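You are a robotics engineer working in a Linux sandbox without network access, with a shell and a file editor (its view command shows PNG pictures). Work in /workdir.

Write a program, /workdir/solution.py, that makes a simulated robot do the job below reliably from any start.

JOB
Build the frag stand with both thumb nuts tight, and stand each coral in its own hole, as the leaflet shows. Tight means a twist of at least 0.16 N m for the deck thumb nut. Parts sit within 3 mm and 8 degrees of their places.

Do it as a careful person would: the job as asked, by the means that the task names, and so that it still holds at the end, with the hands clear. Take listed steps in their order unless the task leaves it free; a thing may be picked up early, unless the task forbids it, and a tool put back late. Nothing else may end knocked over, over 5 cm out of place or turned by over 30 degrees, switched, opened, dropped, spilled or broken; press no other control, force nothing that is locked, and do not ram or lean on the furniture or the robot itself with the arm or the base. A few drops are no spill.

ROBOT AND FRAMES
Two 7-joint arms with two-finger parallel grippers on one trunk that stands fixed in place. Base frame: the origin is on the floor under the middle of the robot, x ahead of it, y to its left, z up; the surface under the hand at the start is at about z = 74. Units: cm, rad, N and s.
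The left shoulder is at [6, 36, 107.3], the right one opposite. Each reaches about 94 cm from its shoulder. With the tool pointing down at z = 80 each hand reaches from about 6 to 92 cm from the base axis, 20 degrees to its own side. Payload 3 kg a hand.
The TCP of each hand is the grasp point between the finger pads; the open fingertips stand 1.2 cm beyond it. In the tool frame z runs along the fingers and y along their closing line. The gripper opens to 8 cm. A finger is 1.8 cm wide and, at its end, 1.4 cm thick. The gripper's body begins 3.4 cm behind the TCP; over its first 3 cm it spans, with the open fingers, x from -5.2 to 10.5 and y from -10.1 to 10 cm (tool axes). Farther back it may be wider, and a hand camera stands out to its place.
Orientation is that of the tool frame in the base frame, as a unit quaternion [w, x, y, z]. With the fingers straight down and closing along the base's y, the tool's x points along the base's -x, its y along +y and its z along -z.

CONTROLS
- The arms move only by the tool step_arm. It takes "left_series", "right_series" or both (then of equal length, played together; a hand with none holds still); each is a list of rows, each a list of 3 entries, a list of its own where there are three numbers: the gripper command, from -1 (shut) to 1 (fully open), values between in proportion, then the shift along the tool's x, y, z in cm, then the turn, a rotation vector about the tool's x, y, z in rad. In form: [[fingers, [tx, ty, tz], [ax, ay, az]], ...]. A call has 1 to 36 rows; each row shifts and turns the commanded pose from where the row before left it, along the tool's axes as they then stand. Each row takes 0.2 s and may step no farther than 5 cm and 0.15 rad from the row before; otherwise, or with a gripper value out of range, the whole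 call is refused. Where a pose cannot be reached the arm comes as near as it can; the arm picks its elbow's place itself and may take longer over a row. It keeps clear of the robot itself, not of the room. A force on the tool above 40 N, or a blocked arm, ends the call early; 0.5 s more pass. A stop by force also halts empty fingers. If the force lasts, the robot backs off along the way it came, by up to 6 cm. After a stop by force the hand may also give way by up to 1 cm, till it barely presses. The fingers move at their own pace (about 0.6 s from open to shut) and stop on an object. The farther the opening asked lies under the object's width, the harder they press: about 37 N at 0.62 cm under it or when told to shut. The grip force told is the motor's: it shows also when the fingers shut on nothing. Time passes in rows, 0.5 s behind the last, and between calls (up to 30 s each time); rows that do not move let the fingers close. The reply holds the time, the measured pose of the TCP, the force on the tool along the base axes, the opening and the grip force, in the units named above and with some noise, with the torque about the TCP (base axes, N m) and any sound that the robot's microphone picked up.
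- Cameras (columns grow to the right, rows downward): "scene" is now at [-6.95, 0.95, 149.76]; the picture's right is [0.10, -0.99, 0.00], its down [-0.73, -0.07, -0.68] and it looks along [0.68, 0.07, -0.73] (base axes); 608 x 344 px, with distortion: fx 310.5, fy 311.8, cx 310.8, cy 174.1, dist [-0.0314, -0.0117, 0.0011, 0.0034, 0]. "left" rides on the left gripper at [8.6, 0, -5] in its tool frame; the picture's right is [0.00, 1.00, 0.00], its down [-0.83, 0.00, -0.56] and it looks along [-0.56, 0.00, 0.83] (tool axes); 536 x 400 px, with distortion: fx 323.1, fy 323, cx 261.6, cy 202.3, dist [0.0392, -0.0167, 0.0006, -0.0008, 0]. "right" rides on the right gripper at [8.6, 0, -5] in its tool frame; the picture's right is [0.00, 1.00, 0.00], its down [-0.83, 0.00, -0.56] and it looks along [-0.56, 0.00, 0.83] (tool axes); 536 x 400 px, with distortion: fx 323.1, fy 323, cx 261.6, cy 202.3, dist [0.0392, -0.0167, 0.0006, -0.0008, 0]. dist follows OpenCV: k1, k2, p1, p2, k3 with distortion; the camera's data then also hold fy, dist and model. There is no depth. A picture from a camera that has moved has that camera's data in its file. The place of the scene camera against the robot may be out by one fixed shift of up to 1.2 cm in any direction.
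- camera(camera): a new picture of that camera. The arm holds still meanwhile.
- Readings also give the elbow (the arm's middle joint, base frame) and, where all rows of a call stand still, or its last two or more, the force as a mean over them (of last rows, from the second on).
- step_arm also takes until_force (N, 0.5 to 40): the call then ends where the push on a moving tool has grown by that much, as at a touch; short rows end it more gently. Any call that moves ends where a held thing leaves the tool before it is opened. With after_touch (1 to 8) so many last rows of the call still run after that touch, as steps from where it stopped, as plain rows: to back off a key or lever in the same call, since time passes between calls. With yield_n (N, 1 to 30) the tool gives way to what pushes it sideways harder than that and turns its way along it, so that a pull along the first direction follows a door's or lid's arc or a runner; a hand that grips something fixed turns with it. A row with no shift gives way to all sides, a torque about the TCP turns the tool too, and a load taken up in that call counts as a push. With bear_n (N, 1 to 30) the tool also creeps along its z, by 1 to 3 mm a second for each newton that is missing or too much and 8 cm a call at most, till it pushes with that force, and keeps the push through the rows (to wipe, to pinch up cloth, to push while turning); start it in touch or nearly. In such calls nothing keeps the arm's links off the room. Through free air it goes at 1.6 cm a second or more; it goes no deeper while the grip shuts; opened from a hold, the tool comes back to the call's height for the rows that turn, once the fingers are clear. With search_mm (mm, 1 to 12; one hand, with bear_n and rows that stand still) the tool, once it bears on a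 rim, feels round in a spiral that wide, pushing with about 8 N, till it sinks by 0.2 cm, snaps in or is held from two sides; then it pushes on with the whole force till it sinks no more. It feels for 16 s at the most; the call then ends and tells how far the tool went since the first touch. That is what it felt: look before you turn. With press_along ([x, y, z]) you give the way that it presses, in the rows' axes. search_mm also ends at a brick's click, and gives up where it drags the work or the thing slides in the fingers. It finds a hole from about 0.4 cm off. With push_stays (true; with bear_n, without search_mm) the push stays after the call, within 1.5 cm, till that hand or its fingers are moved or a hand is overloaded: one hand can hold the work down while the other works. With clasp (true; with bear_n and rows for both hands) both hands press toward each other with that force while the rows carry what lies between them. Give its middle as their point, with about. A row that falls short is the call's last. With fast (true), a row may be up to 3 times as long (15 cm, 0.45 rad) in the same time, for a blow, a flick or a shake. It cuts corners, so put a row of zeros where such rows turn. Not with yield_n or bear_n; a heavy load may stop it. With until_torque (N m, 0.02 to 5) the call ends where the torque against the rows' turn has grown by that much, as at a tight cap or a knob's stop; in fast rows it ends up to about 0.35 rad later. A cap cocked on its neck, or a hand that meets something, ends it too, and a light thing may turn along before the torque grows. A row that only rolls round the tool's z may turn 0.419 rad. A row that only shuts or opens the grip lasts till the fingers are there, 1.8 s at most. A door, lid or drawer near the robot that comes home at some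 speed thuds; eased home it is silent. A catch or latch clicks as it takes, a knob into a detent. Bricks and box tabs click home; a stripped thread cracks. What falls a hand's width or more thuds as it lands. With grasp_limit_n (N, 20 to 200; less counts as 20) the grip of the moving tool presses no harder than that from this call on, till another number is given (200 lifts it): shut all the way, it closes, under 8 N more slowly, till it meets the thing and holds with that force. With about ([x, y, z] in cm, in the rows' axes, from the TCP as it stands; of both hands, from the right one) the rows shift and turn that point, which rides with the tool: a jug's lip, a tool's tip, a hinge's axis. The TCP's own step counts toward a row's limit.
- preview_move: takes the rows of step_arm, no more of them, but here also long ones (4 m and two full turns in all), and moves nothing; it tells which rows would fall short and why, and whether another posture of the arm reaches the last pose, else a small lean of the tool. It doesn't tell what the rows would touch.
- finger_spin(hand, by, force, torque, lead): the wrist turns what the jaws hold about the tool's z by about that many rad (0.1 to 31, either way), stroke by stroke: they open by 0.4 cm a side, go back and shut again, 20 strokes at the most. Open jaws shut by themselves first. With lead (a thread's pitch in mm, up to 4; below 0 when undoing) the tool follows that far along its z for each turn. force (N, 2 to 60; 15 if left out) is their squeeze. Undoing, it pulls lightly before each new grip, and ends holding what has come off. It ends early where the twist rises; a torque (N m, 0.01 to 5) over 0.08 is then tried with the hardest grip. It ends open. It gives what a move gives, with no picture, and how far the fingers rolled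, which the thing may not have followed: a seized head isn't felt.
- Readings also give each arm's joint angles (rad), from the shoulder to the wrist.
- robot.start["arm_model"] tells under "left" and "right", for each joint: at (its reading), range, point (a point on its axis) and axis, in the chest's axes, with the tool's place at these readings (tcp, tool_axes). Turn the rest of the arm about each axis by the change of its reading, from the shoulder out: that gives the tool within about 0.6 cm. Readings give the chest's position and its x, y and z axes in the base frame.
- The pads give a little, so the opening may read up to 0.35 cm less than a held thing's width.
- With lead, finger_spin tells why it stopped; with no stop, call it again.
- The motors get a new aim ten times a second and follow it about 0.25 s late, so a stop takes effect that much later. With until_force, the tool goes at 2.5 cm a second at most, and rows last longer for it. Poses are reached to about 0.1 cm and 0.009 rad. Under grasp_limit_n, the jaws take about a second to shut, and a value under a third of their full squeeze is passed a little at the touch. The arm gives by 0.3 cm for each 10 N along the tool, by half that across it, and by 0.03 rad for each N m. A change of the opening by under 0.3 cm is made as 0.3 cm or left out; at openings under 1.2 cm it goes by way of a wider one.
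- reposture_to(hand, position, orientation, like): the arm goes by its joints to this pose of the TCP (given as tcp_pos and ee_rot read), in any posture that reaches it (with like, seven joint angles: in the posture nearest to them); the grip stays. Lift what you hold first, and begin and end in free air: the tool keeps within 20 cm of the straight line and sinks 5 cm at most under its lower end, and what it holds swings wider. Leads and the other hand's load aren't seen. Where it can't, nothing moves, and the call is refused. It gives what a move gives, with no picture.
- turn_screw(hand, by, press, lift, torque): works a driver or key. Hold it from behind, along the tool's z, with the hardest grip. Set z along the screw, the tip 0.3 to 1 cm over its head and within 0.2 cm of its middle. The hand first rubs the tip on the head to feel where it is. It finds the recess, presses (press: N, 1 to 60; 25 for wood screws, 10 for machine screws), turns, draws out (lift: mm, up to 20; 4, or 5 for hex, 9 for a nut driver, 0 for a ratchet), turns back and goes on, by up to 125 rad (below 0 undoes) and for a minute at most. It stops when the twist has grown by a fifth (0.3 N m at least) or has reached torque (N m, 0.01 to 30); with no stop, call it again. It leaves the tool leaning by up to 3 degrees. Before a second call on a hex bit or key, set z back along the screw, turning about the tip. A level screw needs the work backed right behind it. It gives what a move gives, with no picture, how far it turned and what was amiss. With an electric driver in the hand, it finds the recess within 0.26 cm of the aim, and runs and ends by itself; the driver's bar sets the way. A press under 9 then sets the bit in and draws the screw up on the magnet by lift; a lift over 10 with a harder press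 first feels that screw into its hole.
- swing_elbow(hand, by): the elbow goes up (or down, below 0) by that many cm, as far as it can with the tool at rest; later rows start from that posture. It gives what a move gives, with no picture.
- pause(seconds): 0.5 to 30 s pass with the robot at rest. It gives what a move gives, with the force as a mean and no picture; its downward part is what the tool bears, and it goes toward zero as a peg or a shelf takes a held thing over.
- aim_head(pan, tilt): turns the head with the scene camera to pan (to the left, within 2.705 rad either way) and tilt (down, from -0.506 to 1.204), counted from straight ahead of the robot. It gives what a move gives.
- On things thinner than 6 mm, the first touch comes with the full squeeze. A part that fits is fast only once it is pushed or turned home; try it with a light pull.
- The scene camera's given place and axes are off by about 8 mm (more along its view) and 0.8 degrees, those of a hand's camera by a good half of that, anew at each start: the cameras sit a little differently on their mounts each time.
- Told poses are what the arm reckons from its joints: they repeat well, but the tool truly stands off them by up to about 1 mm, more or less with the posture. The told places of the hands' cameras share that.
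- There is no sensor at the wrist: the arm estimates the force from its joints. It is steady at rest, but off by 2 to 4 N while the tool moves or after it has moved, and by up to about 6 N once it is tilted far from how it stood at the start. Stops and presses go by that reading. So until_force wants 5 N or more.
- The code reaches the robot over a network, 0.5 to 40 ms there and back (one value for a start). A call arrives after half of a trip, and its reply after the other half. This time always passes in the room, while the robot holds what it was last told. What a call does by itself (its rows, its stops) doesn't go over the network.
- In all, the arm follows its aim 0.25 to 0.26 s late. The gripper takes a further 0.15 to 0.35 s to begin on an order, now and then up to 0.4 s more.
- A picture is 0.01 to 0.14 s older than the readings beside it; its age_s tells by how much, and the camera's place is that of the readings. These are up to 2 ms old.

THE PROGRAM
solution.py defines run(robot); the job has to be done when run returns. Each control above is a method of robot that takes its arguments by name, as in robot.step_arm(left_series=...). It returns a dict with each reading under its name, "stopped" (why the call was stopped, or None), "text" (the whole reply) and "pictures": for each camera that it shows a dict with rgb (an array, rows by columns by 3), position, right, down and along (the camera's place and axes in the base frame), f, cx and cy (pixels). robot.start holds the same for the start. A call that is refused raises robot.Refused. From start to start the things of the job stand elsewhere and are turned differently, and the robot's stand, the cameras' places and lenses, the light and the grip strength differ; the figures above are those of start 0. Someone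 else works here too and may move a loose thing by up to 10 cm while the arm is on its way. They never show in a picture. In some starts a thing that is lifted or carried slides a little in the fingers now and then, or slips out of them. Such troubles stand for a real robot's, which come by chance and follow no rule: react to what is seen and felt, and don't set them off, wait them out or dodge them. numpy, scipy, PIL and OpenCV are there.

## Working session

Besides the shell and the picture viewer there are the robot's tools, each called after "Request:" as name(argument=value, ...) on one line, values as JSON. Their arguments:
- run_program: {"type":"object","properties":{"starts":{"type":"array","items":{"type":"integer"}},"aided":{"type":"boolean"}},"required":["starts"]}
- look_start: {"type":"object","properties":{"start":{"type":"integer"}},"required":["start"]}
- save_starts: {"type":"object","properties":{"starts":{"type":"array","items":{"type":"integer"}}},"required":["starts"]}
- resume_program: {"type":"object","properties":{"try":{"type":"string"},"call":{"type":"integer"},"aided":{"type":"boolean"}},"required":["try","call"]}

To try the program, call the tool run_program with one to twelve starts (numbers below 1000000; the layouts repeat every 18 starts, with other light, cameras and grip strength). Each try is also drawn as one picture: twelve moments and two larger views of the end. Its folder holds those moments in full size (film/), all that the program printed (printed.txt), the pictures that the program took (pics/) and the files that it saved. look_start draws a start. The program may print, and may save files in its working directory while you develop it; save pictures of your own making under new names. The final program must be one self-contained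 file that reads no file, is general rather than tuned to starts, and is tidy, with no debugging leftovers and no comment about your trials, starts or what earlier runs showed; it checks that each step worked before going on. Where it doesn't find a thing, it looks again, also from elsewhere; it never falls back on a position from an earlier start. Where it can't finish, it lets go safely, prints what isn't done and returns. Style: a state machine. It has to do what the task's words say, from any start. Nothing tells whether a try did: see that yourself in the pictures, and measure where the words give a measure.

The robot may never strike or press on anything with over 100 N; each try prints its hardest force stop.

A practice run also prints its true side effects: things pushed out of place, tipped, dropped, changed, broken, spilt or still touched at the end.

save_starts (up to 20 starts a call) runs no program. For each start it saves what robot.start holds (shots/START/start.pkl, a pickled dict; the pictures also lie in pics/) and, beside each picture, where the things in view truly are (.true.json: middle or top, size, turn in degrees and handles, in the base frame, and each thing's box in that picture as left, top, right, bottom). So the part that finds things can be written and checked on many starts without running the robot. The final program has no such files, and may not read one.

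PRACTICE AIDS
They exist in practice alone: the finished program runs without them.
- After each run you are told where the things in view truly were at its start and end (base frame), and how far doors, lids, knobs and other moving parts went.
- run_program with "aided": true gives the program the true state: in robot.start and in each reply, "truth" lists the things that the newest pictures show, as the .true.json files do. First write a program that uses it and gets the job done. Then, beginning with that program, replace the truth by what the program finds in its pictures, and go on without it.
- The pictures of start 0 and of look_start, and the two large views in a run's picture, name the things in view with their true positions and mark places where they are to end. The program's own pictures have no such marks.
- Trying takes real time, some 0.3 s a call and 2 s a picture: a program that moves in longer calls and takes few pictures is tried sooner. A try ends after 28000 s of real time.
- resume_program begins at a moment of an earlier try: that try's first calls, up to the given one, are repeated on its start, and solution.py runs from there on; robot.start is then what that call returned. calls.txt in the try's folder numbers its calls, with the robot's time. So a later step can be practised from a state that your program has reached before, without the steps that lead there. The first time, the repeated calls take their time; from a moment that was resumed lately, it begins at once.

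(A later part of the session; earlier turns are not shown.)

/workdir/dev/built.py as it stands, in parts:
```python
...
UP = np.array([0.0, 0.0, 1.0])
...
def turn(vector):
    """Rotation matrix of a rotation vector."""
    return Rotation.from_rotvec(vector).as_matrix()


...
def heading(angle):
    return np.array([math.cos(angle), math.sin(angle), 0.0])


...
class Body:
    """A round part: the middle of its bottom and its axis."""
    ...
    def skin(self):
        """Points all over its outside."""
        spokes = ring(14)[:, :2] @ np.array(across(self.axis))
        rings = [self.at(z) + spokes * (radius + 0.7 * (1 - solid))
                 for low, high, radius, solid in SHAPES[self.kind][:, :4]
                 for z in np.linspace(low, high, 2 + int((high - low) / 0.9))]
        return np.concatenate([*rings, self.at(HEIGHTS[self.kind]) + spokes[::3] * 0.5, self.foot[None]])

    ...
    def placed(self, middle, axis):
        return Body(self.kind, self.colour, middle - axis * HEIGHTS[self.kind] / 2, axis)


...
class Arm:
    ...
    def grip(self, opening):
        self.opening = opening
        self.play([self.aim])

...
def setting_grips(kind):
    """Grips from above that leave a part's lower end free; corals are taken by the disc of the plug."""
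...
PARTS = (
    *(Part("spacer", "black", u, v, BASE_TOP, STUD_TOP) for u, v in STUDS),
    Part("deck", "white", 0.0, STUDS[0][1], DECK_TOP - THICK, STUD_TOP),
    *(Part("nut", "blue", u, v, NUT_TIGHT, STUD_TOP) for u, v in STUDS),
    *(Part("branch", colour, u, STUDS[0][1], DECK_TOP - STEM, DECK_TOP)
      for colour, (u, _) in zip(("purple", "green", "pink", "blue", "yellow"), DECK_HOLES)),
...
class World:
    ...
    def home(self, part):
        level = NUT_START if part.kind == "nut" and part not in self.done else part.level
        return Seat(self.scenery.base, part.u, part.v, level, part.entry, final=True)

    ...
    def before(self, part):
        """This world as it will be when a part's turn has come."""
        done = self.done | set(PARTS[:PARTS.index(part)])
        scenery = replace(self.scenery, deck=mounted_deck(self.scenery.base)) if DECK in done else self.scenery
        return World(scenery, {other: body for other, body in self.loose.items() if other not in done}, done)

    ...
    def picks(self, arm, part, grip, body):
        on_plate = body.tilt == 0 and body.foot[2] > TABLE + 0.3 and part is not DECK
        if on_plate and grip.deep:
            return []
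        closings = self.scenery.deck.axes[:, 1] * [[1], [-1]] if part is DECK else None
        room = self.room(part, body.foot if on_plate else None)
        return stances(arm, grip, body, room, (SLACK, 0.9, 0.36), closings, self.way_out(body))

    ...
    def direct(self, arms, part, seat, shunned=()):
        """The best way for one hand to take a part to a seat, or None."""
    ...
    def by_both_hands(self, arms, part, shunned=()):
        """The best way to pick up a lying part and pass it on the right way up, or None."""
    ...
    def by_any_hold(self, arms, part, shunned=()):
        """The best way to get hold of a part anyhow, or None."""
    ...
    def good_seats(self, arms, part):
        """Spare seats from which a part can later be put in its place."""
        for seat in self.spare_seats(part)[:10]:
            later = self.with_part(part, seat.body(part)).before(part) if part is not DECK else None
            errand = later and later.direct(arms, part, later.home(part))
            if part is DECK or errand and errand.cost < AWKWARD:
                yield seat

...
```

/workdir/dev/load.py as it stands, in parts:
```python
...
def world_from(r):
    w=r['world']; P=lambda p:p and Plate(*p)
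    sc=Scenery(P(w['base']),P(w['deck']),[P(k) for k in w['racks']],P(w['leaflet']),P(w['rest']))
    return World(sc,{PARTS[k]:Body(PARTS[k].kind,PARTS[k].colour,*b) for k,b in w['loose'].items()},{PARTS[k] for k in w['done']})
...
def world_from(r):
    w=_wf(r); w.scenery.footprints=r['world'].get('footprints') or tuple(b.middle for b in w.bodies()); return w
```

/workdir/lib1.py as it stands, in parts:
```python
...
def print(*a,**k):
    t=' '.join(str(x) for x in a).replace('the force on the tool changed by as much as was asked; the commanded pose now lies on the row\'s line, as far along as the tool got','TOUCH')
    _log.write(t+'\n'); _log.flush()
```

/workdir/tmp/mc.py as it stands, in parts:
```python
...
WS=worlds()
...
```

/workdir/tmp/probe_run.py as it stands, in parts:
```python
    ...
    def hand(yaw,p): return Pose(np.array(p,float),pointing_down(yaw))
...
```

View /workdir/tmp/a.png

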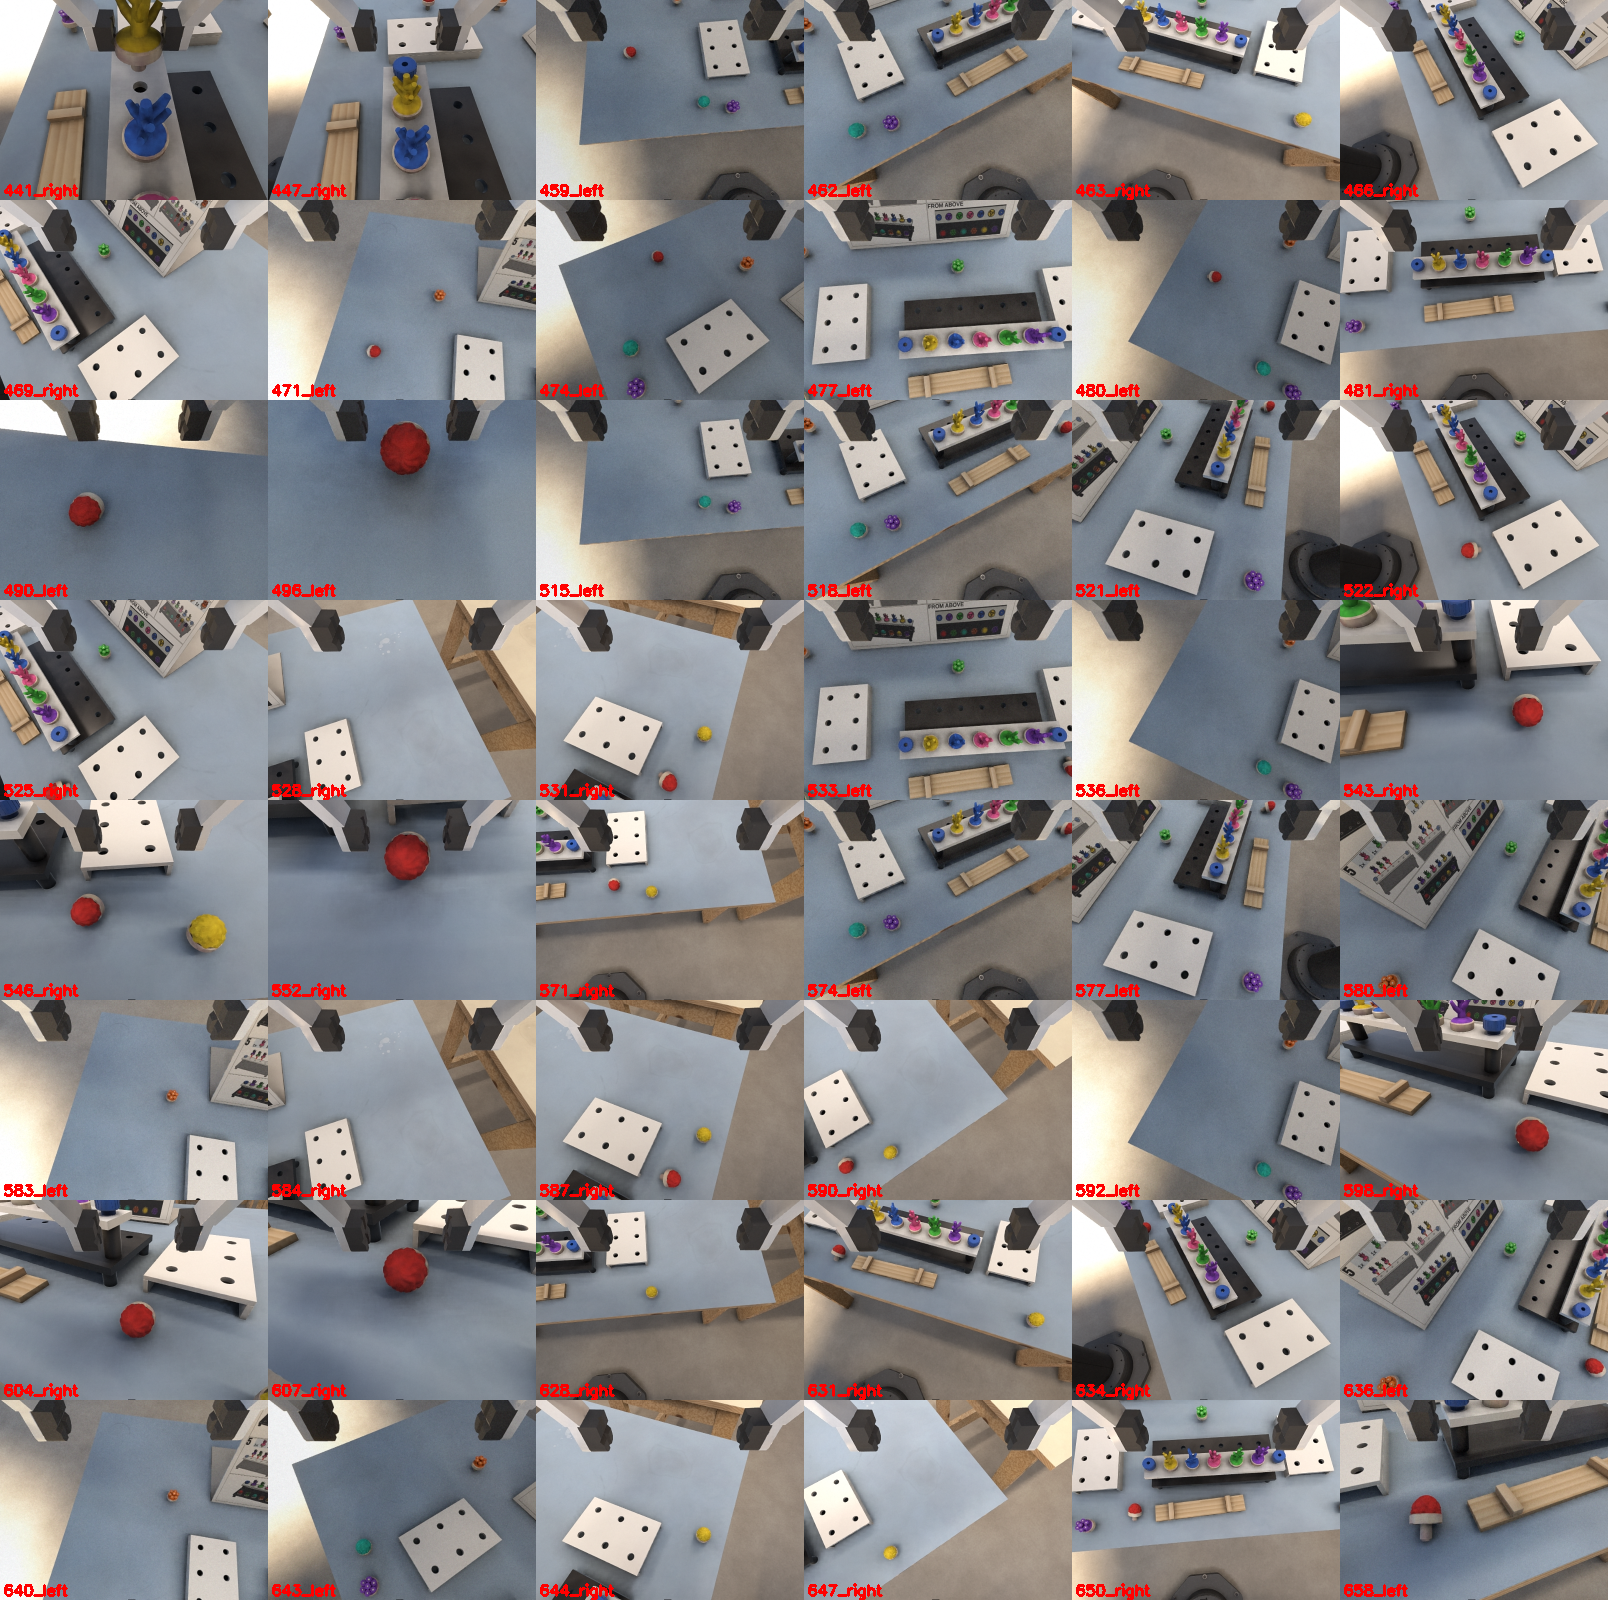

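```bash
cd /workdir; cat dev/build.sh; ls dev tmp | tr '\n' ' '; echo; cat dev/debug.py 2>/dev/null | head -120
```

```text
#!/bin/bash
# build.sh [debug]
cd /workdir; cat dev/p[0-9]*.py > solution.py
if [ "$1" = debug ]; then cat dev/debug.py >> solution.py; python3 - >> solution.py <<'E'
import pickle
s=pickle.load(open('/workdir/shots/0/start.pkl','rb')); print('_MODEL =',repr({k:s[k] for k in('arm_model','chest position','chest axes')}))
E
[ -n "$2" ] && cat $2 >> solution.py
fi
python3 -c "import ast;ast.parse(open('/workdir/solution.py').read())"; wc -l solution.py
dev: build.sh built.py debug.py load.py p1_base.py p2_view.py p3_plates.py p4_parts.py p4z_spacers.py p5_arm.py p6_plan.py p7_job.py x_chaos.py x_nut.py x_palm.py x_reach.py  tmp: W90.pkl a.png b.png c.png c0.log c1.log cam.py cand0.pkl cand1.pkl cand2.pkl cand3.pkl clean_v1.py clean_v2.py col.py dev_bak1 dev_bak2 dev_bak3 dev_bak4 dev_bak5 dev_bak6 dev_bak7 e1.py e10.py e11.py e12.py e2.py e20.py e3.py e4.py e5.py e6.py e7.py e8.py e9.py ends.py geo1.py geo2.py geo3.py lg.sh m0.png m1.png m2.png m229.py map.py mc.py mcmap.py mcworlds.pkl mkcases.py mont.py mount0.npy names.py nudge_old.py o1 o1.txt o2 o2.txt old p4z_new.py par.sh pc.sh plan_all.py probe_run.py probe_run2.py probe_run3.py rows.pkl sc scene48.pkl scene49.pkl scene50.pkl scene51.pkl scene53.pkl scene54.pkl scene55.pkl scene56.pkl scene57.pkl scene58.pkl scene59.pkl scene60.pkl scene61.pkl scene62.pkl scene63.pkl scene64.pkl scene65.pkl show.py spacer_new.py st.py sub.py survey_run.py t1.py t10.py t11.py t12.py t13.py t14.py t15.py t16.py t17.py t18.py t2.py t3.py t30.py t31.py t32.py t33.py t34.py t35.py t36.py t37.py t38.py t4.py t40.py t41.py t42.py t43.py t5.py t50.py t51.py t52.py t53.py t54.py t55.py t56.py t57.py t58.py t59.py t6.py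 t60.py t61.py t62.py t63.py t64.py t65.py t7.py t70.py t71.py t72.py t73.py t74.py t75.py t76.py t8.py t80.py t81.py t82.py t83.py t84.py t85.py t9.py t90.py t91.py t92.py t93.py t94.py tile.py w160.pkl world48.pkl world49.pkl world50.pkl world51.pkl world53.pkl world54.pkl world55.pkl world56.pkl world57.pkl world58.pkl world59.pkl world60.pkl world61.pkl world62.pkl world63.pkl world64.pkl world65.pkl x1.py x2.py x3.py x4.py 


# ---------------------------------------------------------------- DEV LOGGING (not part of the solution)
import pickle as _pk, time as _time, copy as _copy, sys as _sys, traceback as _tb
np.set_printoptions(precision=2, suppress=True, linewidth=200)
_log = open('log.txt', 'w'); _dump = open('views.pkl', 'wb'); _D = dict(t=0.0, truth=None, job=None, state='', calls=0, pics=0)
def _L(*a):
    _log.write('%6.1f c%d ' % (_D['t'], _D['calls']) + ' '.join(str(x) for x in a).replace('np.float64', '') + '\n'); _log.flush()
class _Proxy:
    def __init__(s, r):
        s._r = r; s.Refused = r.Refused; s.start = dict(r.start)
        if 'arm_model' not in s.start:
            rep = r.pause(seconds=.5); s.start.update(rep); s.start.update(_MODEL)
    def __getattr__(s, name):
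        f = getattr(s._r, name)
        def call(**kw):
            _D['calls'] += 1
            rep = f(**kw); _D['t'] = rep.get('time_s', _D['t'])
            if name == 'preview_move':
                _D['calls'] -= 0
                if 'every row is in reach' not in rep['text']: _L('   PREVIEW', rep['text'][:300].replace('\n', ' '))
                return rep
            if name == 'camera':
                _D['truth'] = rep.get('truth'); return rep
            if name == 'finger_spin' and 'fingers rolled' not in rep:
                _L('   KEYS', list(rep)); rep['fingers rolled'] = float(rep['text'].split('fingers rolled:')[1].split()[0])
            hs = [h for h in HANDS if h + '_series' in kw or kw.get('hand') == h]
            extra = [l for l in rep['text'].split('\n') if l and not l.startswith(('left', 'right', 'chest', 'head', 'time', 'stopped', 'truth'))]
            opts = {k: v for k, v in kw.items() if not k.endswith('series') and k not in ('press_along', 'hand')}
            st = (rep['stopped'] or '').replace("the force on the tool changed by as much as was asked; the commanded pose now lies on the row's line, as far along as the tool got", 'TOUCH')
            _L('   .', name[:4], *[f"{h[0]} n{len(kw.get(h + '_series', []))} p{rep[h + '_tcp_pos']} f{rep[h + '_force']} tz{rep[h + '_ft_torque'][2]} w{rep[h + '_width']} q7 {rep[h + '_joint angles'][6]} q3 {rep[h + '_joint angles'][2]:.1f}" for h in hs], opts or '', st[:150], str(extra)[:200] if extra else '')
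            e = _D['job'] and _D['job'].errand
            if _D['truth'] and e and _D['state'] == 'tighten' and name == 'finger_spin':
                _D['calls'] += 1; _D['truth'] = s._r.camera(camera=e.arm.hand).get('truth'); t = _true('deck thumb nut', e.arm.pose.place); b = _true('frag stand base')
                _L('   nut', t and (t['centre'], t['yaw'], t['tilt']), 'base', b and (b['centre'], b['yaw']), rep.get('fingers rolled'), st[:40])
            return rep
        return call
def _name(p): return {'spacer': 'deck spacer', 'nut': 'deck thumb nut', 'deck': 'upper deck'}.get(p.kind, f'{p.colour} {p.kind} coral')
def _true(name, near=None):
    T = [t for t in (_D['truth'] or []) if t['name'] == name]
    return min(T, key=lambda t: 0 if near is None else np.linalg.norm(near - t['centre'])) if T else None
def _cmp(body, part):
    t = _true(_name(part), body.middle)
    return f"err {body.middle - t['centre']} tilt {math.degrees(body.tilt):.0f}/{t['tilt']} yaw {t['yaw']}" if t else 'no truth'
_look0 = Arm.look
def _look(s, solids):
    v = _look0(s, solids); j = _D['job']; e = j.errand
    rec = dict(state=_D['state'], call=_D['calls'], t=_D['t'], hand=v.hand, tcp=v.tcp, tool=v.tool, width=v.opening, mount=v.mount.copy(), gain=v.gain, truth=_D['truth'],
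               png=cv2.imencode('.png', v.raw)[1], cam=dict(position=v.told_place, right=v.told_axes[:, 0], down=v.told_axes[:, 1], along=v.told_axes[:, 2], f=v.lens[0, 0], fy=v.lens[1, 1], cx=v.lens[0, 2], cy=v.lens[1, 2], dist=v.dist),
               held=j.held, part=e and PARTS.index(e.part), arm=e and e.arm.hand, grip=e and (e.grip.foot, e.grip.axis, e.grip.width), body=e and (e.body.foot, e.body.axis), world=_plain(j.world),
               arms=[(a.pose.place, a.pose.axes, a.width) for a in j.arms])
    _pk.dump(rec, _dump); _dump.flush(); _L('   pic', _D['pics'], v.hand); _D['pics'] += 1
    return v
Arm.look = _look
def _plain(w):
    if not w: return None
    P = lambda p: p and (p.x, p.y, p.yaw, p.top); sc = w.scenery
    return dict(base=P(sc.base), deck=P(sc.deck), racks=[P(r) for r in sc.racks], leaflet=P(sc.leaflet), rest=P(sc.rest), footprints=sc.footprints, loose={PARTS.index(p): (b.foot, b.axis) for p, b in w.loose.items()}, done=[PARTS.index(p) for p in w.done])
_track0 = track_plate
def track_plate(*a):
    r = _track0(*a); _D['share'] = round(float(r[1]), 2); return r
_held0 = sight_held
def sight_held(*a):
    r = _held0(*a); _D['hshare'] = round(float(r[1]), 2); return r
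_again0 = find_again
def find_again(*a, **k):
    r = _again0(*a, **k); _D['score'] = round(float(r[1]), 2); return r
_refine0 = refine
def refine(*a, **k):
    r = _refine0(*a, **k); _D['score'] = round(float(r[1]), 2); return r
def _wrap(name, after=None, state=True):
    f = getattr(Job, name)
    def g(s, *a, **k):
        _D['job'] = s; c0 = _time.process_time()
        if state: _D['state'] = name; _L('==', name, s.errand.part if s.errand else '')
        try: r = f(s, *a, **k)
        except Exception as x:
            if state: _L('!! TROUBLE', name, x, 'score', _D.get('score'), 'share', _D.get('share'), 'hshare', _D.get('hshare'))
            if not isinstance(x, (Trouble, s.robot.Refused)): _L(_tb.format_exc())
            raise
        if after: after(s, r, *a)
        if state and _time.process_time() - c0 > 4: _L('   cpu %.0f' % (_time.process_time() - c0))
        return r
    g.__name__ = name; setattr(Job, name, g)
def _a_choose(s, r):
    e = s.errand
    if e: _L('   plan', e.part, e.arm.hand, 'lean', e.grip.lean, 'cost %.1f' % e.cost, 'open', e.pick.opening, 'at', e.body.foot, 'tilt %.0f' % math.degrees(e.body.tilt), 'MEET' if e.meeting else 'SHIFT' if not e.seat else 'home' if e.seat.final else ('RACK' if e.seat.plate else 'TABLE', e.seat.body(e.part).foot))
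def _a_survey(s, r):
    if s.world: _L('   world', s.world.scenery, 'done', len(s.world.done), 'mounts', [a.mount * [1, 1, 1, 100, 100, 100] for a in s.arms], '\n', [(str(p)[:12], b.foot, round(b.tilt, 1)) for p, b in s.world.loose.items()])
def _a_sight(s, r): _L('   sight', 'ok' if r else 'SHIFTED', 'score', _D.get('score'), _cmp(s.errand.body, s.errand.part) if s.errand.part is not DECK else '')
def _a_follow(s, r, plate, *a):
    t = _true('frag stand base' if plate is s.world.scenery.base else 'upper deck' if plate is s.world.scenery.deck else 'coral holder', plate.at(0, 0))
    _L('   follow', np.array([plate.x, plate.y, math.degrees(plate.yaw)]), 'share', _D.get('share'), t and (np.array([plate.x, plate.y]) - t['centre'][:2], t['yaw']))
_load0 = Job.sight_load
def _load(s, views):
    e = s.errand; g = e.grip; P = e.arm.pose; r = _load0(s, views); b = e.grip.body(e.part, P); t = _true(_name(e.part), b.middle)
    _L('   load share', _D['hshare'], 'moved', e.grip.foot - g.foot, (e.grip.axis - g.axis)[:2], *(('toolerr', (b.middle - t['centre']) @ P.axes, 'tilt %.0f/%s' % (math.degrees(b.tilt), t['tilt'])) if t else ()))
    return r
Job.sight_load = _load
def _a_down(s, r): _L('   height %.2f' % s.height(), '->', r.__name__)
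def _a_letgo(s, r):
    e = s.errand; _L('   placed', 'score', _D.get('score'), _cmp(e.seat.body(e.part), e.part) if e.seat and e.part is not DECK else '')
def _a_carry(s, r): _L('   put cost %.1f' % s.errand.put.cost, 'open', s.errand.put.opening)
for _n in ('approach', 'take', 'lift', 'pass_on', 'stow', 'line_up', 'back_off', 'run_down', 'tighten', 'recover', 'shed', 'finish'): _wrap(_n)
_wrap('choose', _a_choose); _wrap('survey', _a_survey); _wrap('set_down', _a_down); _wrap('start_nut', _a_down); _wrap('let_go', _a_letgo); _wrap('carry', _a_carry)
_wrap('bears_twist', lambda s, r: _L('   bears', r, 'turns %.2f' % (s.turned[s.errand.part] / math.tau)), False); _wrap('sight_part', _a_sight, False); _wrap('follow', _a_follow, False)
def run(robot):
    Job(_Proxy(robot)).run()
```

```bash
cd /workdir; sed -n 495,575p runs/060_start229/calls.txt | tr '\n' ';'; sed -n 1,29p dev/p7_job.py
```

```text
495 756.6 s preview_move;496 758.4 s step_arm;497 758.4 s preview_move;498 760.4 s step_arm;499 760.4 s camera;500 760.5 s preview_move;501 761.6 s step_arm;502 761.6 s camera;503 761.7 s preview_move;504 762.8 s step_arm;505 762.8 s camera;506 763.1 s preview_move;507 766.4 s step_arm;508 766.4 s camera;509 766.8 s preview_move;510 767.5 s step_arm;511 768.2 s step_arm;512 769.5 s step_arm;513 771.4 s step_arm;514 772.9 s step_arm;515 773.9 s step_arm;516 777.9 s preview_move;517 779.4 s step_arm;518 787.3 s step_arm;519 788.4 s step_arm;520 789.5 s step_arm;521 791.0 s step_arm;522 792.0 s step_arm;523 792.0 s preview_move;524 794.3 s step_arm;525 796.0 s step_arm;526 796.0 s camera;527 796.1 s camera;528 797.9 s step_arm;529 797.9 s camera;530 798.0 s camera;531 799.9 s step_arm;532 800.0 s camera;533 800.0 s camera;534 801.5 s step_arm;535 801.5 s camera;536 801.6 s camera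;537 804.5 s step_arm;538 804.5 s camera;539 804.5 s camera;540 806.7 s step_arm;541 806.7 s camera;542 806.8 s camera;543 809.5 s step_arm;544 809.5 s camera;545 809.5 s camera;546 813.1 s step_arm;547 813.2 s camera;548 813.2 s camera;549 828.8 s preview_move;550 830.5 s step_arm;551 830.6 s preview_move;552 832.9 s step_arm;553 832.9 s camera;554 833.0 s preview_move;555 834.1 s step_arm;556 834.1 s camera;557 834.2 s preview_move;558 835.2 s step_arm;559 835.2 s camera;560 835.5 s preview_move;561 838.0 s step_arm;562 838.0 s camera;563 838.3 s preview_move;564 839.0 s step_arm;565 839.8 s step_arm;566 841.1 s step_arm;567 842.7 s step_arm;568 844.3 s step_arm;569 845.2 s step_arm;570 849.5 s preview_move;571 855.3 s step_arm;572 863.0 s step_arm;573 864.1 s step_arm;574 865.2 s step_arm;575 866.3 s step_arm;# ---------------------------------------------------------------- finding everything

def both_sides(*poses):
    return [(pose_at(x, y, z, yaw, pitch), pose_at(x, -y, z, -yaw, pitch)) for x, y, z, yaw, pitch in poses]


# Each tour is a list of poses for the left and the right hand; later tours look from elsewhere.
TOURS = (
    both_sides((44, 40, 108, 0, -0.3), (42, 17, 103, -0.4, -0.2), (56, 22, 102, -1.2, -0.1),
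               (73, 22, 104, -1.0, -0.2), (70, 46, 112, 0.25, -0.25), (56, 30, 103, 1.1, -0.1))
    + [(pose_at(66, 4, 106, 0, -0.35), pose_at(52, -48, 108, -0.5, -0.3)),
       (pose_at(52, 48, 108, 0.5, -0.3), pose_at(50, -2, 106, 0, -0.35))],
    both_sides((36, 46, 100, 0, -0.2), (36, 20, 98, -0.7, -0.3), (50, 20, 98, -1.5, 0.0), (66, 21, 104, -1.5, -0.3),
               (76, 34, 106, -0.5, -0.5), (64, 48, 100, 1.3, -0.2), (48, 48, 100, 1.5, -0.2)),
    both_sides((40, 30, 118, 0, -0.5), (50, 24, 116, -0.5, -0.7), (66, 36, 116, 0, -0.7), (56, 50, 116, 0.9, -0.6)))
PARKED = dict(zip(HANDS, both_sides((38, 50, 108, 0, 0))[0]))


def is_home(views, part, world):
    """Whether the pictures show a coral or a spacer standing in its place."""
    body = world.home(part).body(part)
    views = nearest_views(views, body.middle, 5)
    if part.kind == "spacer":
        return fit_outline(views, body, body_outline, 0.05 * freedoms_of(body), 300)[1] > 0.16
    world.single_out(views, part)
    seen, score = refine(views, body, world.scenery)
    return score > 0.55 and np.linalg.norm(seen.foot - body.foot) < 0.45
```

```bash
cd /workdir; mkdir -p tmp/dev_bak8; cp dev/*.py tmp/dev_bak8/; echo "MOST_PLANS = 5" > tmp/x_few.py; dev/build.sh debug tmp/x_few.py; cat dev/load.py; cat tmp/lg.sh; cat tmp/mc.py
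```

```text
2612 solution.py
import sys,glob,pickle,types,time,numpy as np,cv2
np.set_printoptions(precision=2,suppress=True,linewidth=170)
src=''.join(open(f).read() for f in sorted(glob.glob('/workdir/dev/p[0-9]*.py')))
import os
open(f'/workdir/dev/built{os.getpid()}.tmp','w').write(src); os.replace(f'/workdir/dev/built{os.getpid()}.tmp','/workdir/dev/built.py'); sys.dont_write_bytecode=True
sys.path.insert(0,'/workdir/dev')
import built as S
from built import *
def q2R(q): return Rotation.from_quat([q[1],q[2],q[3],q[0]]).as_matrix()
FILES={int(f.split('start')[1].split('/')[0]):f for f in sorted(glob.glob('/workdir/runs/01[16]_*/data.pkl'))}
STARTS=[s for s in FILES if s>=54]+[48,49,50,51,53]
def survey(s,tags=('s',)):
    d=pickle.load(open(FILES[s],'rb'))
    mounts={h:np.zeros(6) for h in HANDS}; views=[]; truth={}
    for x in d:
        for t in x['truth']:
            k=t['name']
            if k in('deck spacer','deck thumb nut'):
                L=truth.setdefault(k,[])
                if not any(np.linalg.norm(np.subtract(o['centre'],t['centre']))<1 for o in L): L.append(t)
            else: truth[k]=t
        h=x['cam']
        if h=='scene' or (tags and x['tag'] not in tags): continue
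        r=x['readings']
        v=View(x['pic'],h,mounts[h],np.array(r[h+'_tcp_pos']),q2R(r[h+'_ee_rot']),r[h+'_width']); v.tag=x['tag']
        v.correct(18); v.balance([],np.ones(3,np.float32)/255); views.append(v)
    return views,truth
def bgr(rgb): return np.clip(rgb[...,::-1]*255,0,255).astype(np.uint8).copy()
def sheet(ims,cols,out='/workdir/tmp/a.png',scale=1):
    H=max(i.shape[0] for i in ims); W=max(i.shape[1] for i in ims)
    ims=[cv2.copyMakeBorder(i if i.ndim==3 else cv2.cvtColor(i,8),0,H-i.shape[0],0,W-i.shape[1],0) for i in ims]
    while len(ims)%cols: ims.append(np.zeros_like(ims[0]))
    im=np.vstack([np.hstack(ims[i:i+cols]) for i in range(0,len(ims),cols)])
    if scale!=1: im=cv2.resize(im,None,fx=scale,fy=scale,interpolation=cv2.INTER_AREA if scale<1 else cv2.INTER_CUBIC)
    cv2.imwrite(out,im)
def scene_of(s,tags=('s',)):
    views,truth=survey(s,tags)
    import os; c=f'/workdir/tmp/scene{s}.pkl'
    if os.path.exists(c):
        sc,m=pickle.load(open(c,'rb'))
        for v in views: v.mount[:]=m[v.hand]; v.correct()
    else:
        sv=[v for v in views if v.tag=='s']
        deck,racks=find_white_plates(sv,True); sc=Scenery(find_base(sv),deck,racks,None); sc.leaflet=find_leaflet(sv,sc.solids())
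        pickle.dump((sc,{v.hand:v.mount for v in views}),open(c,'wb'))
    for v in views: v.correct(); v.balance(sc.solids(),v.gain)
    return views,truth,sc
KINDS={'red':['dome'],'orange':['polyp'],'yellow':['branch','dome'],'green':['branch','polyp'],'teal':['dome'],'blue':['branch','nut','nut'],'purple':['branch','polyp'],'pink':['branch'],'black':['spacer','spacer']}
def true_of(truth,colour,kind):
    return truth['deck spacer'] if kind=='spacer' else truth['deck thumb nut'] if kind=='nut' else [truth[f'{colour} {kind} coral']]
def outline(v,b,im,k=1,off=(0,0),col=(0,0,255)):
    a1,a2=across(b.axis); R=ring(28)
    for z0,z1,r,*_ in SHAPES[b.kind]:
        P=np.concatenate([b.at(z)+r*(R[:,:1]*a1+R[:,1:2]*a2) for z in (z0,z1)])
        q=((v.project(P)-off+.5)*k-.5)
        cv2.polylines(im,[cv2.convexHull(np.round(q).astype(np.int32))],True,col,1)
def crop(v,p,bodies=(),cm=4.5,size=200):
    r=int(cm*323/np.linalg.norm(v.place-p)); c=v.project(p).round().astype(int)
    im=cv2.copyMakeBorder(bgr(v.rgb),900,900,900,900,0)[c[1]+900-r:c[1]+900+r,c[0]+900-r:c[0]+900+r]
    if im.size==0: return np.zeros((size,size,3),np.uint8)
    im=cv2.resize(im,(size,size),interpolation=cv2.INTER_CUBIC)
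    for b in bodies: outline(v,b,im,size/(2*r),c-r)
    return im
def records(run):
    d=glob.glob(f'/workdir/runs/{run}')[0]; out=[]
    with open(d+'/views.pkl','rb') as f:
        while True:
            try: out.append(pickle.load(f))
            except EOFError: return out
def view_of(r,mount=None):
    pic=dict(r['cam'],rgb=cv2.imdecode(r['png'],1))
    v=View(pic,r['hand'],r['mount'].copy() if mount is None else mount,r['tcp'],r['tool'],r['width']); v.gain=r['gain']; return v
def world_from(r):
    w=r['world']; P=lambda p:p and Plate(*p)
    sc=Scenery(P(w['base']),P(w['deck']),[P(k) for k in w['racks']],P(w['leaflet']),P(w['rest']))
    return World(sc,{PARTS[k]:Body(PARTS[k].kind,PARTS[k].colour,*b) for k,b in w['loose'].items()},{PARTS[k] for k in w['done']})
def full_view(r):
    v=view_of(r); w=world_from(r); things=[b.skin() for b in w.bodies()]
    if r['held'] and r['arm']==r['hand']:
        p=PARTS[r['part']]; g=Grip(*r['grip']); P=Pose(r['tcp'],r['tool'])
        things.append(P.carry(box_corners(*g.boxes(p)[0])) if p is DECK else g.body(p,P).skin())
    v.clear=v.free&~v.cover(things,4); return v,w
def tru(r,name,near=None):
    T=[t for t in (r['truth'] or []) if t['name']==name]
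    return min(T,key=lambda t:0 if near is None else np.linalg.norm(near-t['centre'])) if T else None
import itertools
def surveys(run):
    R=records(run); out=[]
    for k,G in itertools.groupby(enumerate(R),lambda x:x[1]['state']):
        G=list(G)
        if k=='survey':
            G=G[:20 if G[0][0]==0 else 16]; nxt=R[min(G[-1][0]+1,len(R)-1)]
            mounts={h:next((r['mount'] for r in R[::-1] if r['hand']==h)).copy() for h in HANDS}
            truth={}
            for _,r in G:
                for t in r['truth'] or []:
                    L=truth.setdefault(t['name'],[])
                    if not any(np.linalg.norm(np.subtract(o['centre'],t['centre']))<1 for o in L): L.append(t)
            out.append((G[0][0],[view_of(r,mounts[r['hand']]) for _,r in G],world_from(G[0][1]) if G[0][1]['world'] else None,truth))
    return out
_wf=world_from
def world_from(r):
    w=_wf(r); w.scenery.footprints=r['world'].get('footprints') or tuple(b.middle for b in w.bodies()); return w
#!/bin/bash
# lg.sh run [width]: the short log
grep -v '   \. \| pic \|== \|follow\|^ \[\|world\|cpu\|put cost' /workdir/runs/$1/log.txt | cut -c1-${2:-150}
from t73 import *
import os
def worlds():
    if os.path.exists('/workdir/tmp/mcworlds.pkl'): return pickle.load(open('/workdir/tmp/mcworlds.pkl','rb'))
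    out={}
    for d in sorted(glob.glob('/workdir/runs/0[23]*/views.pkl'))[::-1]:
        run=d.split('/')[-2]; L=int(run.split('start')[1])%18
        if L in out: continue
        with open(d,'rb') as f:
            try:
                while True:
                    r=pickle.load(f)
                    if r['state']=='approach': break
            except EOFError: continue
        if len(r['world']['loose'])==15 and 'rest' in r['world']: out[L]=dict(world=r['world'])
    pickle.dump(out,open('/workdir/tmp/mcworlds.pkl','wb')); return out
WS=worlds()
def free(W,p,b):
    s=b.skin(); s=b.middle+(s-b.middle)*.97; s[:,2]=np.maximum(s[:,2],74.3)
    if W.scenery.gaps(s).min()<(0 if b.tilt else .15): return False
    return all(np.linalg.norm(o.middle-b.middle)>9 or spatial.distance.cdist(o.skin(),s).min()>.4 and o.gap(b.spine())>1.5 for o in W.bodies(p))
def slide(W,p,b,d):
    n=int(np.linalg.norm(d)/.2)+1
    for _ in range(n):
        c=b.placed(b.middle+d/n,b.axis)
        if not free(W,p,c): break
        b=c
    return b
def case(seed):
    rng=np.random.default_rng(seed)
    while True:
        L=rng.choice(sorted(WS)); W=world_from(WS[L]); p=PARTS[rng.choice([0,1]+list(range(5,16)))]
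        W=W.before(p); W.loose={k:b for k,b in W.loose.items() if b.tilt==0 or k is p}; b=W.loose[p]
        tilt,z={'spacer':(90,75.08),'branch':(rng.uniform(99,110),75.35),'dome':(109,75.5),'polyp':(rng.uniform(92,98),75.45)}[p.kind]
        if seed>=1000: tilt,z=0,74+HEIGHTS[p.kind]/2
        b=b.placed(np.array([*(b.middle[:2]+rng.normal(0,1,2)),z]),turn(heading(rng.uniform(0,7))*math.radians(tilt))@UP)
        if not free(W,p,b): continue
        b=slide(W,p,b,heading(rng.uniform(0,math.tau))*rng.uniform(0,9)); W.loose[p]=b
        return L,W,p
def solve(seed,verbose=False):
    L,W,p=case(seed); steps=[]; t0=time.time(); m0=W.loose[p].middle
    for _ in range(6):
        e=W.next_errand(arms,collections.defaultdict(list),set(W.loose)-{p})
        if not e: steps.append('STUCK'); break
        if e.part is not p: steps.append('other'); del W.loose[e.part]
        else: steps.append(("meet" if e.meeting else "direct" if e.seat else "shift %.1f"%e.grip.cost)+' %.1f'%e.cost); break
    else: steps.append('LOOP')
    return seed,L,str(p),m0.round(1).tolist(),steps,round(time.time()-t0)
if __name__=='__main__':
    seeds=range(*map(int,sys.argv[1].split(':'))) if ':' in sys.argv[1] else map(int,sys.argv[1:])
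    for s in seeds: print(*solve(s),flush=True)
```

Request:
resume_program(try="060_start229", call=524, aided=true)

```text
start 229: the program ran to its end; ended at 854 s after 57 calls; force stops 0; side effects: none; picture: runs/061_start229/film.png
truly, at the start (base frame, cm): frag stand base middle [63.4, -2.4, 78.3], turned 94.0 degrees; upper deck middle [51.2, 0.4, 76.2], turned -83.0 degrees; deck spacer middle [71.2, 18.1, 76.0], turned 26.0 degrees; deck spacer middle [45.0, -0.4, 76.0], turned -102.0 degrees; purple branch coral middle [77.2, -15.6, 77.3], turned -17.0 degrees; green branch coral middle [52.3, -18.3, 77.3], turned -98.0 degrees; pink branch coral middle [51.9, 39.1, 77.3], turned -76.0 degrees; blue branch coral middle [80.3, -8.7, 77.3], turned 60.0 degrees; yellow branch coral middle [80.4, -35.4, 77.3], turned -19.0 degrees; red dome coral middle [64.4, 39.7, 76.2], turned 116.0 degrees; green polyp coral middle [77.0, 0.1, 76.1], turned 124.0 degrees; teal dome coral middle [48.2, 32.8, 76.2], turned -169.0 degrees; orange polyp coral middle [81.2, 39.0, 76.1], turned 104.0 degrees; yellow dome coral middle [51.2, -34.1, 76.2], turned -46.0 degrees; purple polyp coral middle [46.9, 26.0, 76.1], turned -177.0 degrees; deck thumb nut middle [77.6, 19.2, 74.8], turned 91.0 degrees
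truly, at the end (base frame, cm): frag stand base middle [63.1, -2.7, 78.3], turned 94.0 degrees; upper deck middle [59.8, -2.9, 81.4], turned -87.0 degrees; deck spacer middle [59.0, 10.6, 79.0], turned 6.0 degrees; deck spacer middle [60.6, -16.4, 79.0], turned -141.0 degrees; purple branch coral middle [60.3, -12.1, 83.5], turned 4.0 degrees; green branch coral middle [60.1, -7.6, 83.5], turned -58.0 degrees; pink branch coral middle [59.7, -2.9, 83.5], turned -115.0 degrees; blue branch coral middle [59.5, 1.7, 83.5], turned 109.0 degrees; yellow branch coral middle [59.2, 6.2, 83.5], turned 21.0 degrees; red dome coral middle [53.8, -23.9, 75.5], turned 87.0 degrees; green polyp coral middle [77.0, 0.1, 76.1], turned 124.0 degrees; teal dome coral middle [48.2, 32.8, 76.2], turned -169.0 degrees; orange polyp coral middle [81.2, 39.0, 76.1], turned 104.0 degrees; yellow dome coral middle [51.2, -34.1, 76.2], turned -46.0 degrees; purple polyp coral middle [46.9, 26.0, 76.1], turned -177.0 degrees; deck thumb nut middle [58.9, 10.6, 82.6], turned 49.0 degrees
survey: the base or the deck cannot be found
Not done: black spacer, black spacer, white deck, blue nut, blue nut, purple branch coral, green branch coral, pink branch coral, blue branch coral, yellow branch coral, red dome coral, green polyp coral, teal dome coral, orange polyp coral, yellow dome coral, purple polyp coral.
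```

```bash
cd /workdir; dev/build.sh; cat tmp/t73.py | head -30; grep -n "LYING" dev/p*.py; grep -n "^SHAPES" -B3 -A22 dev/p4_parts.py; grep -n "^class Body" -A75 dev/p4_parts.py
```

```text
2502 solution.py
import sys; sys.path.insert(0,'/workdir/dev')
from load import *
import collections
start=pickle.load(open('/workdir/shots/0/start.pkl','rb'))
rob=types.SimpleNamespace(start=dict(start,stopped=None)); arms=[Arm(rob,h) for h in HANDS]
if __name__=='__main__':
  R=records(sys.argv[1]); W=world_from(R[-1]); p=W.waiting()[0]; b=W.loose[p]; print(b,W.way_out(b))
  for G in (offering_grips(p.kind),shifting_grips(p.kind)):
    O=W.offers(arms,p,G); print(len(G),[(o.arm.hand,o.grip.lean,round(o.cost,1)) for o in O])
    room=W.room(p)
    for g in G:
        closings = ring(36)[:, :2] @ frame(b.axis, UP).T[1:]
        poses=[q for q in (g.pose(b,c) for c in closings) if q.axes[2,2]<-.45]
        if not poses: continue
        gaps=room.clearance(poses,g.width+.9); k=gaps.argmax(); gu=np.min([room.clearance([q.raised(z) for q in poses],g.width+.9) for z in (0,1,2.5,5)],axis=0)
        print(g.lean,len(poses),'gap %.2f'%gaps[k],'up %.2f'%gu.max(),[ (room.reaches(a,poses)&(gu>0)).sum() for a in arms],poses[k].axes[:,2])
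  t0=time.time(); e=W.nudge(arms,p); print(e and (e.pick.pose.place,e.push.place),time.time()-t0)
dev/p6_plan.py:311:AWKWARD, LYING = 5.0, 0.9
dev/p6_plan.py:533:            errand = body.tilt > LYING and self.with_part(part, body).by_both_hands(arms, part)
dev/p6_plan.py:549:        if body.tilt > LYING:
5-
6-# Each shape is a stack of cylinders: bottom, top, radius, how solid, how coloured, how bare.
7-PLUG = ((0.0, 1.6, 0.54, 1, 0, 1), (1.6, 2.4, 1.5, 1, 0, 1))
8:SHAPES = {kind: np.array(layers, np.float32) for kind, layers in {
9-    "branch": PLUG + ((2.4, 2.55, 1.3, 1, 1, 0), (2.55, 5.8, 0.5, 0.9, 1, 0), (3.4, 6.4, 1.1, 0.4, 1, 0)),
10-    "dome": PLUG + ((2.4, 3.2, 1.38, 1, 1, 0), (3.2, 3.8, 1.17, 1, 1, 0), (3.8, 4.25, 0.75, 1, 1, 0)),
11-    "polyp": PLUG + ((2.4, 2.55, 1.3, 1, 1, 0), (2.55, 3.5, 1.05, 0.8, 1, 0), (3.5, 4.05, 1.33, 0.85, 0.95, 0)),
12-    "nut": ((0.0, 0.5, 0.7, 1, 1, 0), (0.5, 1.7, 1.22, 1, 1, 0)),
13-    "spacer": ((0.0, 4.0, 1.08, 1, 1, 0),)}.items()}
14-HEIGHTS = {"branch": 6.6, "dome": 4.4, "polyp": 4.2, "nut": 1.7, "spacer": 4.0, "deck": THICK}
15-# The turned pieces of each part, whose edges are sharp: bottom, top, radius.
16-TURNED = {"spacer": ((0.0, 4.0, 1.08),), "nut": ((0.0, 0.55, 0.78), (0.55, 1.7, 1.2)),
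17-          **dict.fromkeys(CORALS, ((0.1, 1.6, 0.55), (1.6, 2.25, 1.51)))}
18-# Circles that show on each part from one end, at a bore or where the colour begins: height, radius, end.
19-CIRCLES = {"spacer": ((4.0, 0.49, 1), (0.0, 0.49, -1)), "nut": ((1.7, 0.33, 1), (0.0, 0.33, -1)),
20-           **dict.fromkeys(CORALS, ((2.4, 1.31, 1),))}
21-
22-
23-@dataclass
24-class Body:
25-    """A round part: the middle of its bottom and its axis."""
26-    kind: str
27-    colour: str
28-    foot: np.ndarray
29-    axis: np.ndarray
30-
24:class Body:
25-    """A round part: the middle of its bottom and its axis."""
26-    kind: str
27-    colour: str
28-    foot: np.ndarray
29-    axis: np.ndarray
30-
31-    def at(self, height):
32-        return self.foot + self.axis * height
33-
34-    @property
35-    def middle(self):
36-        return self.at(HEIGHTS[self.kind] / 2)
37-
38-    @property
39-    def heart(self):
40-        """The middle of its coloured piece."""
41-        return self.middle + self.axis * 1.2 * (self.kind in CORALS)
42-
43-    @property
44-    def tilt(self):
45-        return math.acos(np.clip(self.axis[2], -1, 1))
46-
47-    @property
48-    def plumb(self):
49-        return abs(self.axis[2]) == 1
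50-
51-    def skin(self):
52-        """Points all over its outside."""
53-        spokes = ring(14)[:, :2] @ np.array(across(self.axis))
54-        rings = [self.at(z) + spokes * (radius + 0.7 * (1 - solid))
55-                 for low, high, radius, solid in SHAPES[self.kind][:, :4]
56-                 for z in np.linspace(low, high, 2 + int((high - low) / 0.9))]
57-        return np.concatenate([*rings, self.at(HEIGHTS[self.kind]) + spokes[::3] * 0.5, self.foot[None]])
58-
59-    def gap(self, points):
60-        """The least distance of some points from its axis."""
61-        return np.linalg.norm(self.spine()[:, None] - points, axis=-1).min()
62-
63-    def spine(self):
64-        return np.linspace(self.foot, self.at(HEIGHTS[self.kind]), 7)
65-
66-    def shifted(self, change):
67-        """This body after a shift and a turn about its middle."""
68-        return self.placed(self.middle + change[:3], turn(change[3:]) @ self.axis)
69-
70-    def placed(self, middle, axis):
71-        return Body(self.kind, self.colour, middle - axis * HEIGHTS[self.kind] / 2, axis)
72-
73-
74-def body_marks(eye, body):
75-    """The sharp edges of a body that face a place."""
76-    sides = np.array(across(body.axis))
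77-    level, height = sides @ (eye - body.foot), body.axis @ (eye - body.foot)
78-    marks = [circle_marks(body.at(z), body.axis, radius) for z, radius, end in CIRCLES[body.kind] if end * (height - z) > 0]
79-    for low, high, radius in TURNED[body.kind]:
80-        for z, capped in ((low, height < low), (high, height > high)):
81-            rim = circle_marks(body.at(z), body.axis, radius, int(radius * 40))
82-            marks.append(rim[((rim[:, :3] - body.at(z)) @ sides.T @ level > radius ** 2) != capped])
83-        for sign in (-1, 1):
84-            angle = math.atan2(level[1], level[0]) + sign * math.acos(min(1.0, radius / np.linalg.norm(level)))
85-            side = radius * heading(angle)[:2] @ sides
86-            marks.append([[*(body.at(z) + side), *body.axis] for z in np.arange(low + 0.08, high, 0.16)])
87-    marks = np.concatenate(marks)
88-    rays = marks[:, :3] + unit(eye - marks[:, :3]) * np.arange(0.3, 6.0, 0.15)[:, None, None] - body.foot
89-    up, out = rays @ body.axis, np.linalg.norm(rays @ sides.T, axis=-1)
90-    inside = [(up > low) & (up < high) & (out < radius - 0.05) for low, high, radius in SHAPES[body.kind][:, :3]]
91-    return marks[~np.any(inside, axis=(0, 1))]
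92-
93-
94-def body_outline(view, body):
95-    """The edges that a picture shows of a body in the open; of the deck, which lies across the hand, its bores."""
96-    if body.kind != "deck":
97-        return shown_marks(view, body_marks(view.place, body), view.free)
98-    along = np.cross(view.tool[:, 1], body.axis)
99-    marks = [circle_marks(body.at(THICK) + u * along, body.axis, radius, 20) for u, _, radius in DECK_BORES]
```

```bash
cd /workdir/tmp; cat > t100.py <<'E'
from mc import *
def leaning(p,xy,az,deg=60.5):
    axis=turn(heading(az)*math.radians(deg))@UP
    b=Body(p.kind,p.colour,np.zeros(3),axis); b=b.placed(np.array([*xy,0.]),axis)
    return b.placed(b.middle+UP*(74-b.skin()[:,2].min()),axis)
def D(e): return e and (e.arm.hand[0],e.grip.lean,round(float(e.cost),1))
if __name__=='__main__':
    W=world_from(WS[13]); p=PARTS[10]; W=W.before(p); print(W.scenery.base)
    for xy in ((53.8,-23.9),(64,48)):
      for az in np.arange(6)*math.tau/6:
        b=W.loose[p]=leaning(p,xy,az); t0=time.time()
        both=W.by_both_hands(arms,p); home=W.direct(arms,p,W.home(p)); 
        rack=any(W.picks(a,p,g,b) for g in setting_grips(p.kind) for a in arms) and next(filter(None,(W.direct(arms,p,s) for s in W.good_seats(arms,p))),None)
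        print(b.middle,round(az,1),'both',D(both),'home',D(home),'rack',D(rack),'any',D(W.by_any_hold(arms,p)),round(time.time()-t0))
E
python t100.py
```

```text
Plate(x=np.float64(63.37386977837898), y=np.float64(-2.4336503426381033), yaw=np.float64(1.6371259483224305), top=77.0)
[ 53.8  -23.9   75.57] 0.0 both None home ('r', -32, 2.9) rack ('r', -32, 2.7) any ('r', 60, 0.7) 2
[ 53.8 -23.9  75.6] 1.0 both None home None rack False any ('r', 101, 1.0) 2
[ 53.8 -23.9  75.6] 2.1 both None home ('r', -44, 3.6) rack None any ('r', -60, 0.8) 8
[ 53.8  -23.9   75.57] 3.1 both None home ('r', -44, 3.7) rack ('l', 44, 4.1) any ('r', -60, 0.7) 3
[ 53.8 -23.9  75.6] 4.2 both None home ('r', -10, 0.8) rack ('r', -10, 0.8) any ('r', -20, 1.0) 2
[ 53.8 -23.9  75.6] 5.2 both None home ('r', 44, 2.8) rack ('r', 44, 2.8) any ('r', 60, 0.8) 2
[64.   48.   75.57] 0.0 both None home None rack ('l', -32, 2.5) any ('l', 60, 0.7) 2
[64.  48.  75.6] 1.0 both None home None rack ('l', -32, 2.4) any ('l', -60, 0.8) 2
[64.  48.  75.6] 2.1 both None home None rack ('l', -32, 2.3) any ('l', 60, 0.8) 2
[64.   48.   75.57] 3.1 both None home None rack ('l', -32, 2.5) any ('l', -60, 0.7) 2
[64.  48.  75.6] 4.2 both None home None rack ('l', 32, 2.5) any ('l', 60, 0.8) 2
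[64.  48.  75.6] 5.2 both None home None rack ('l', 32, 2.6) any ('l', -60, 0.8) 2
```

```bash
cd /workdir; grep -n "^def find_scenery" -A42 dev/p3_plates.py; cat tmp/sub.py; cat dev/x_chaos.py
```

```text
270:def find_scenery(views, known=None):
271-    """The large things, or None. Unless they are known from earlier, the cameras are calibrated too."""
272-    deck, racks = find_white_plates(views, calibrate=not known)
273-    rest = known.rest if known else deck and replace(deck, top=deck.top - THICK)
274-    for rack in known.racks if known else ():
275-        rack, share = fit_plate(nearest_views(views, rack.middle, 6), rack, rack_outline, 0.5, 0.03)
276-        if share > 0.3 and len(racks) < 2 and all(np.linalg.norm(rack.middle - other.middle) > 11 for other in racks):
277-            racks.append(rack)
278-    base = find_base(views, known)
279-    if base and known:
280-        deck = mounted_deck(base) if known.mounted else find_deck(views, base)
281-    if not base or not deck:
282-        return None
283-    scenery = Scenery(base, deck, racks, None, rest, known.footprints if known else ())
284-    scenery.leaflet = find_leaflet(views, scenery.solids()) or known and known.leaflet
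285-    return scenery
286-
287-
def sub(f,a,b,n=1):
    f='/workdir/dev/'+f
    s=open(f).read(); assert s.count(a)==n,(f,a,s.count(a)); open(f,'w').write(s.replace(a,b))

# ---- chaos: drop things on purpose
import random as _random
_C = dict(count=None, n=collections.Counter(), rng=None)
_getattr0 = _Proxy.__getattr__
def _getattr(s, name):
    f = _getattr0(s, name)
    if _C['rng'] is None: _C['rng'] = _random.Random(int(np.asarray(s._r.start['pictures']['left']['rgb']).sum()) if s._r.start.get('pictures') else 1)
    if name != 'step_arm': return f
    def call(**kw):
        j = _D['job']
        if _C['count'] is None or not (j and j.held and _D['state'] in ('lift', 'carry')): return f(**kw)
        key = j.errand.arm.hand + '_series'
        if key not in kw: return f(**kw)
        rows = kw[key]
        if _D['state'] == 'carry' and _C['count'] >= len(rows): _C['count'] = _C['rng'].randrange(len(rows))
        if _C['count'] >= len(rows):
            _C['count'] -= len(rows); return f(**kw)
        k, _C['count'] = _C['count'], None
        o = min(1.0, (j.errand.arm.width + 1.0) / 4 - 1)
        _L('## CHAOS drop', j.errand.part, _D['state'], k, len(rows))
        f(**{key: rows[:k] + [[o, r[1], r[2]] for r in rows[k:k + 2]]})
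        rep = f(**{key: [[-1.0, [0, 0, 0], [0, 0, 0]]]})
        if rep[j.errand.arm.hand + '_width'] < j.errand.arm.width - 0.4: rep['stopped'] = 'chaos: the held thing left the tool'
        else: rep['stopped'] = 'chaos: caught again'
        return rep
    return call
_Proxy.__getattr__ = _getattr
_lift1 = Job.lift
def lift(s):
    kind = s.errand.part.kind; kind = 'coral' if kind in CORALS else kind
    p, most = CHAOS.get(kind, (0, 0)); _C['count'] = None
    if s.errand.seat and s.errand.seat.final and _C['n'][kind] < most and _C['rng'].random() < p:
        _C['n'][kind] += 1; _C['count'] = _C['rng'].randint(*CHAOS_ROWS)
    return _lift1(s)
Job.lift = lift
_choose1 = Job.choose
def choose(s):
    if len(s.world.done) >= CHAOS_END: return None
    return _choose1(s)
Job.choose = choose
```

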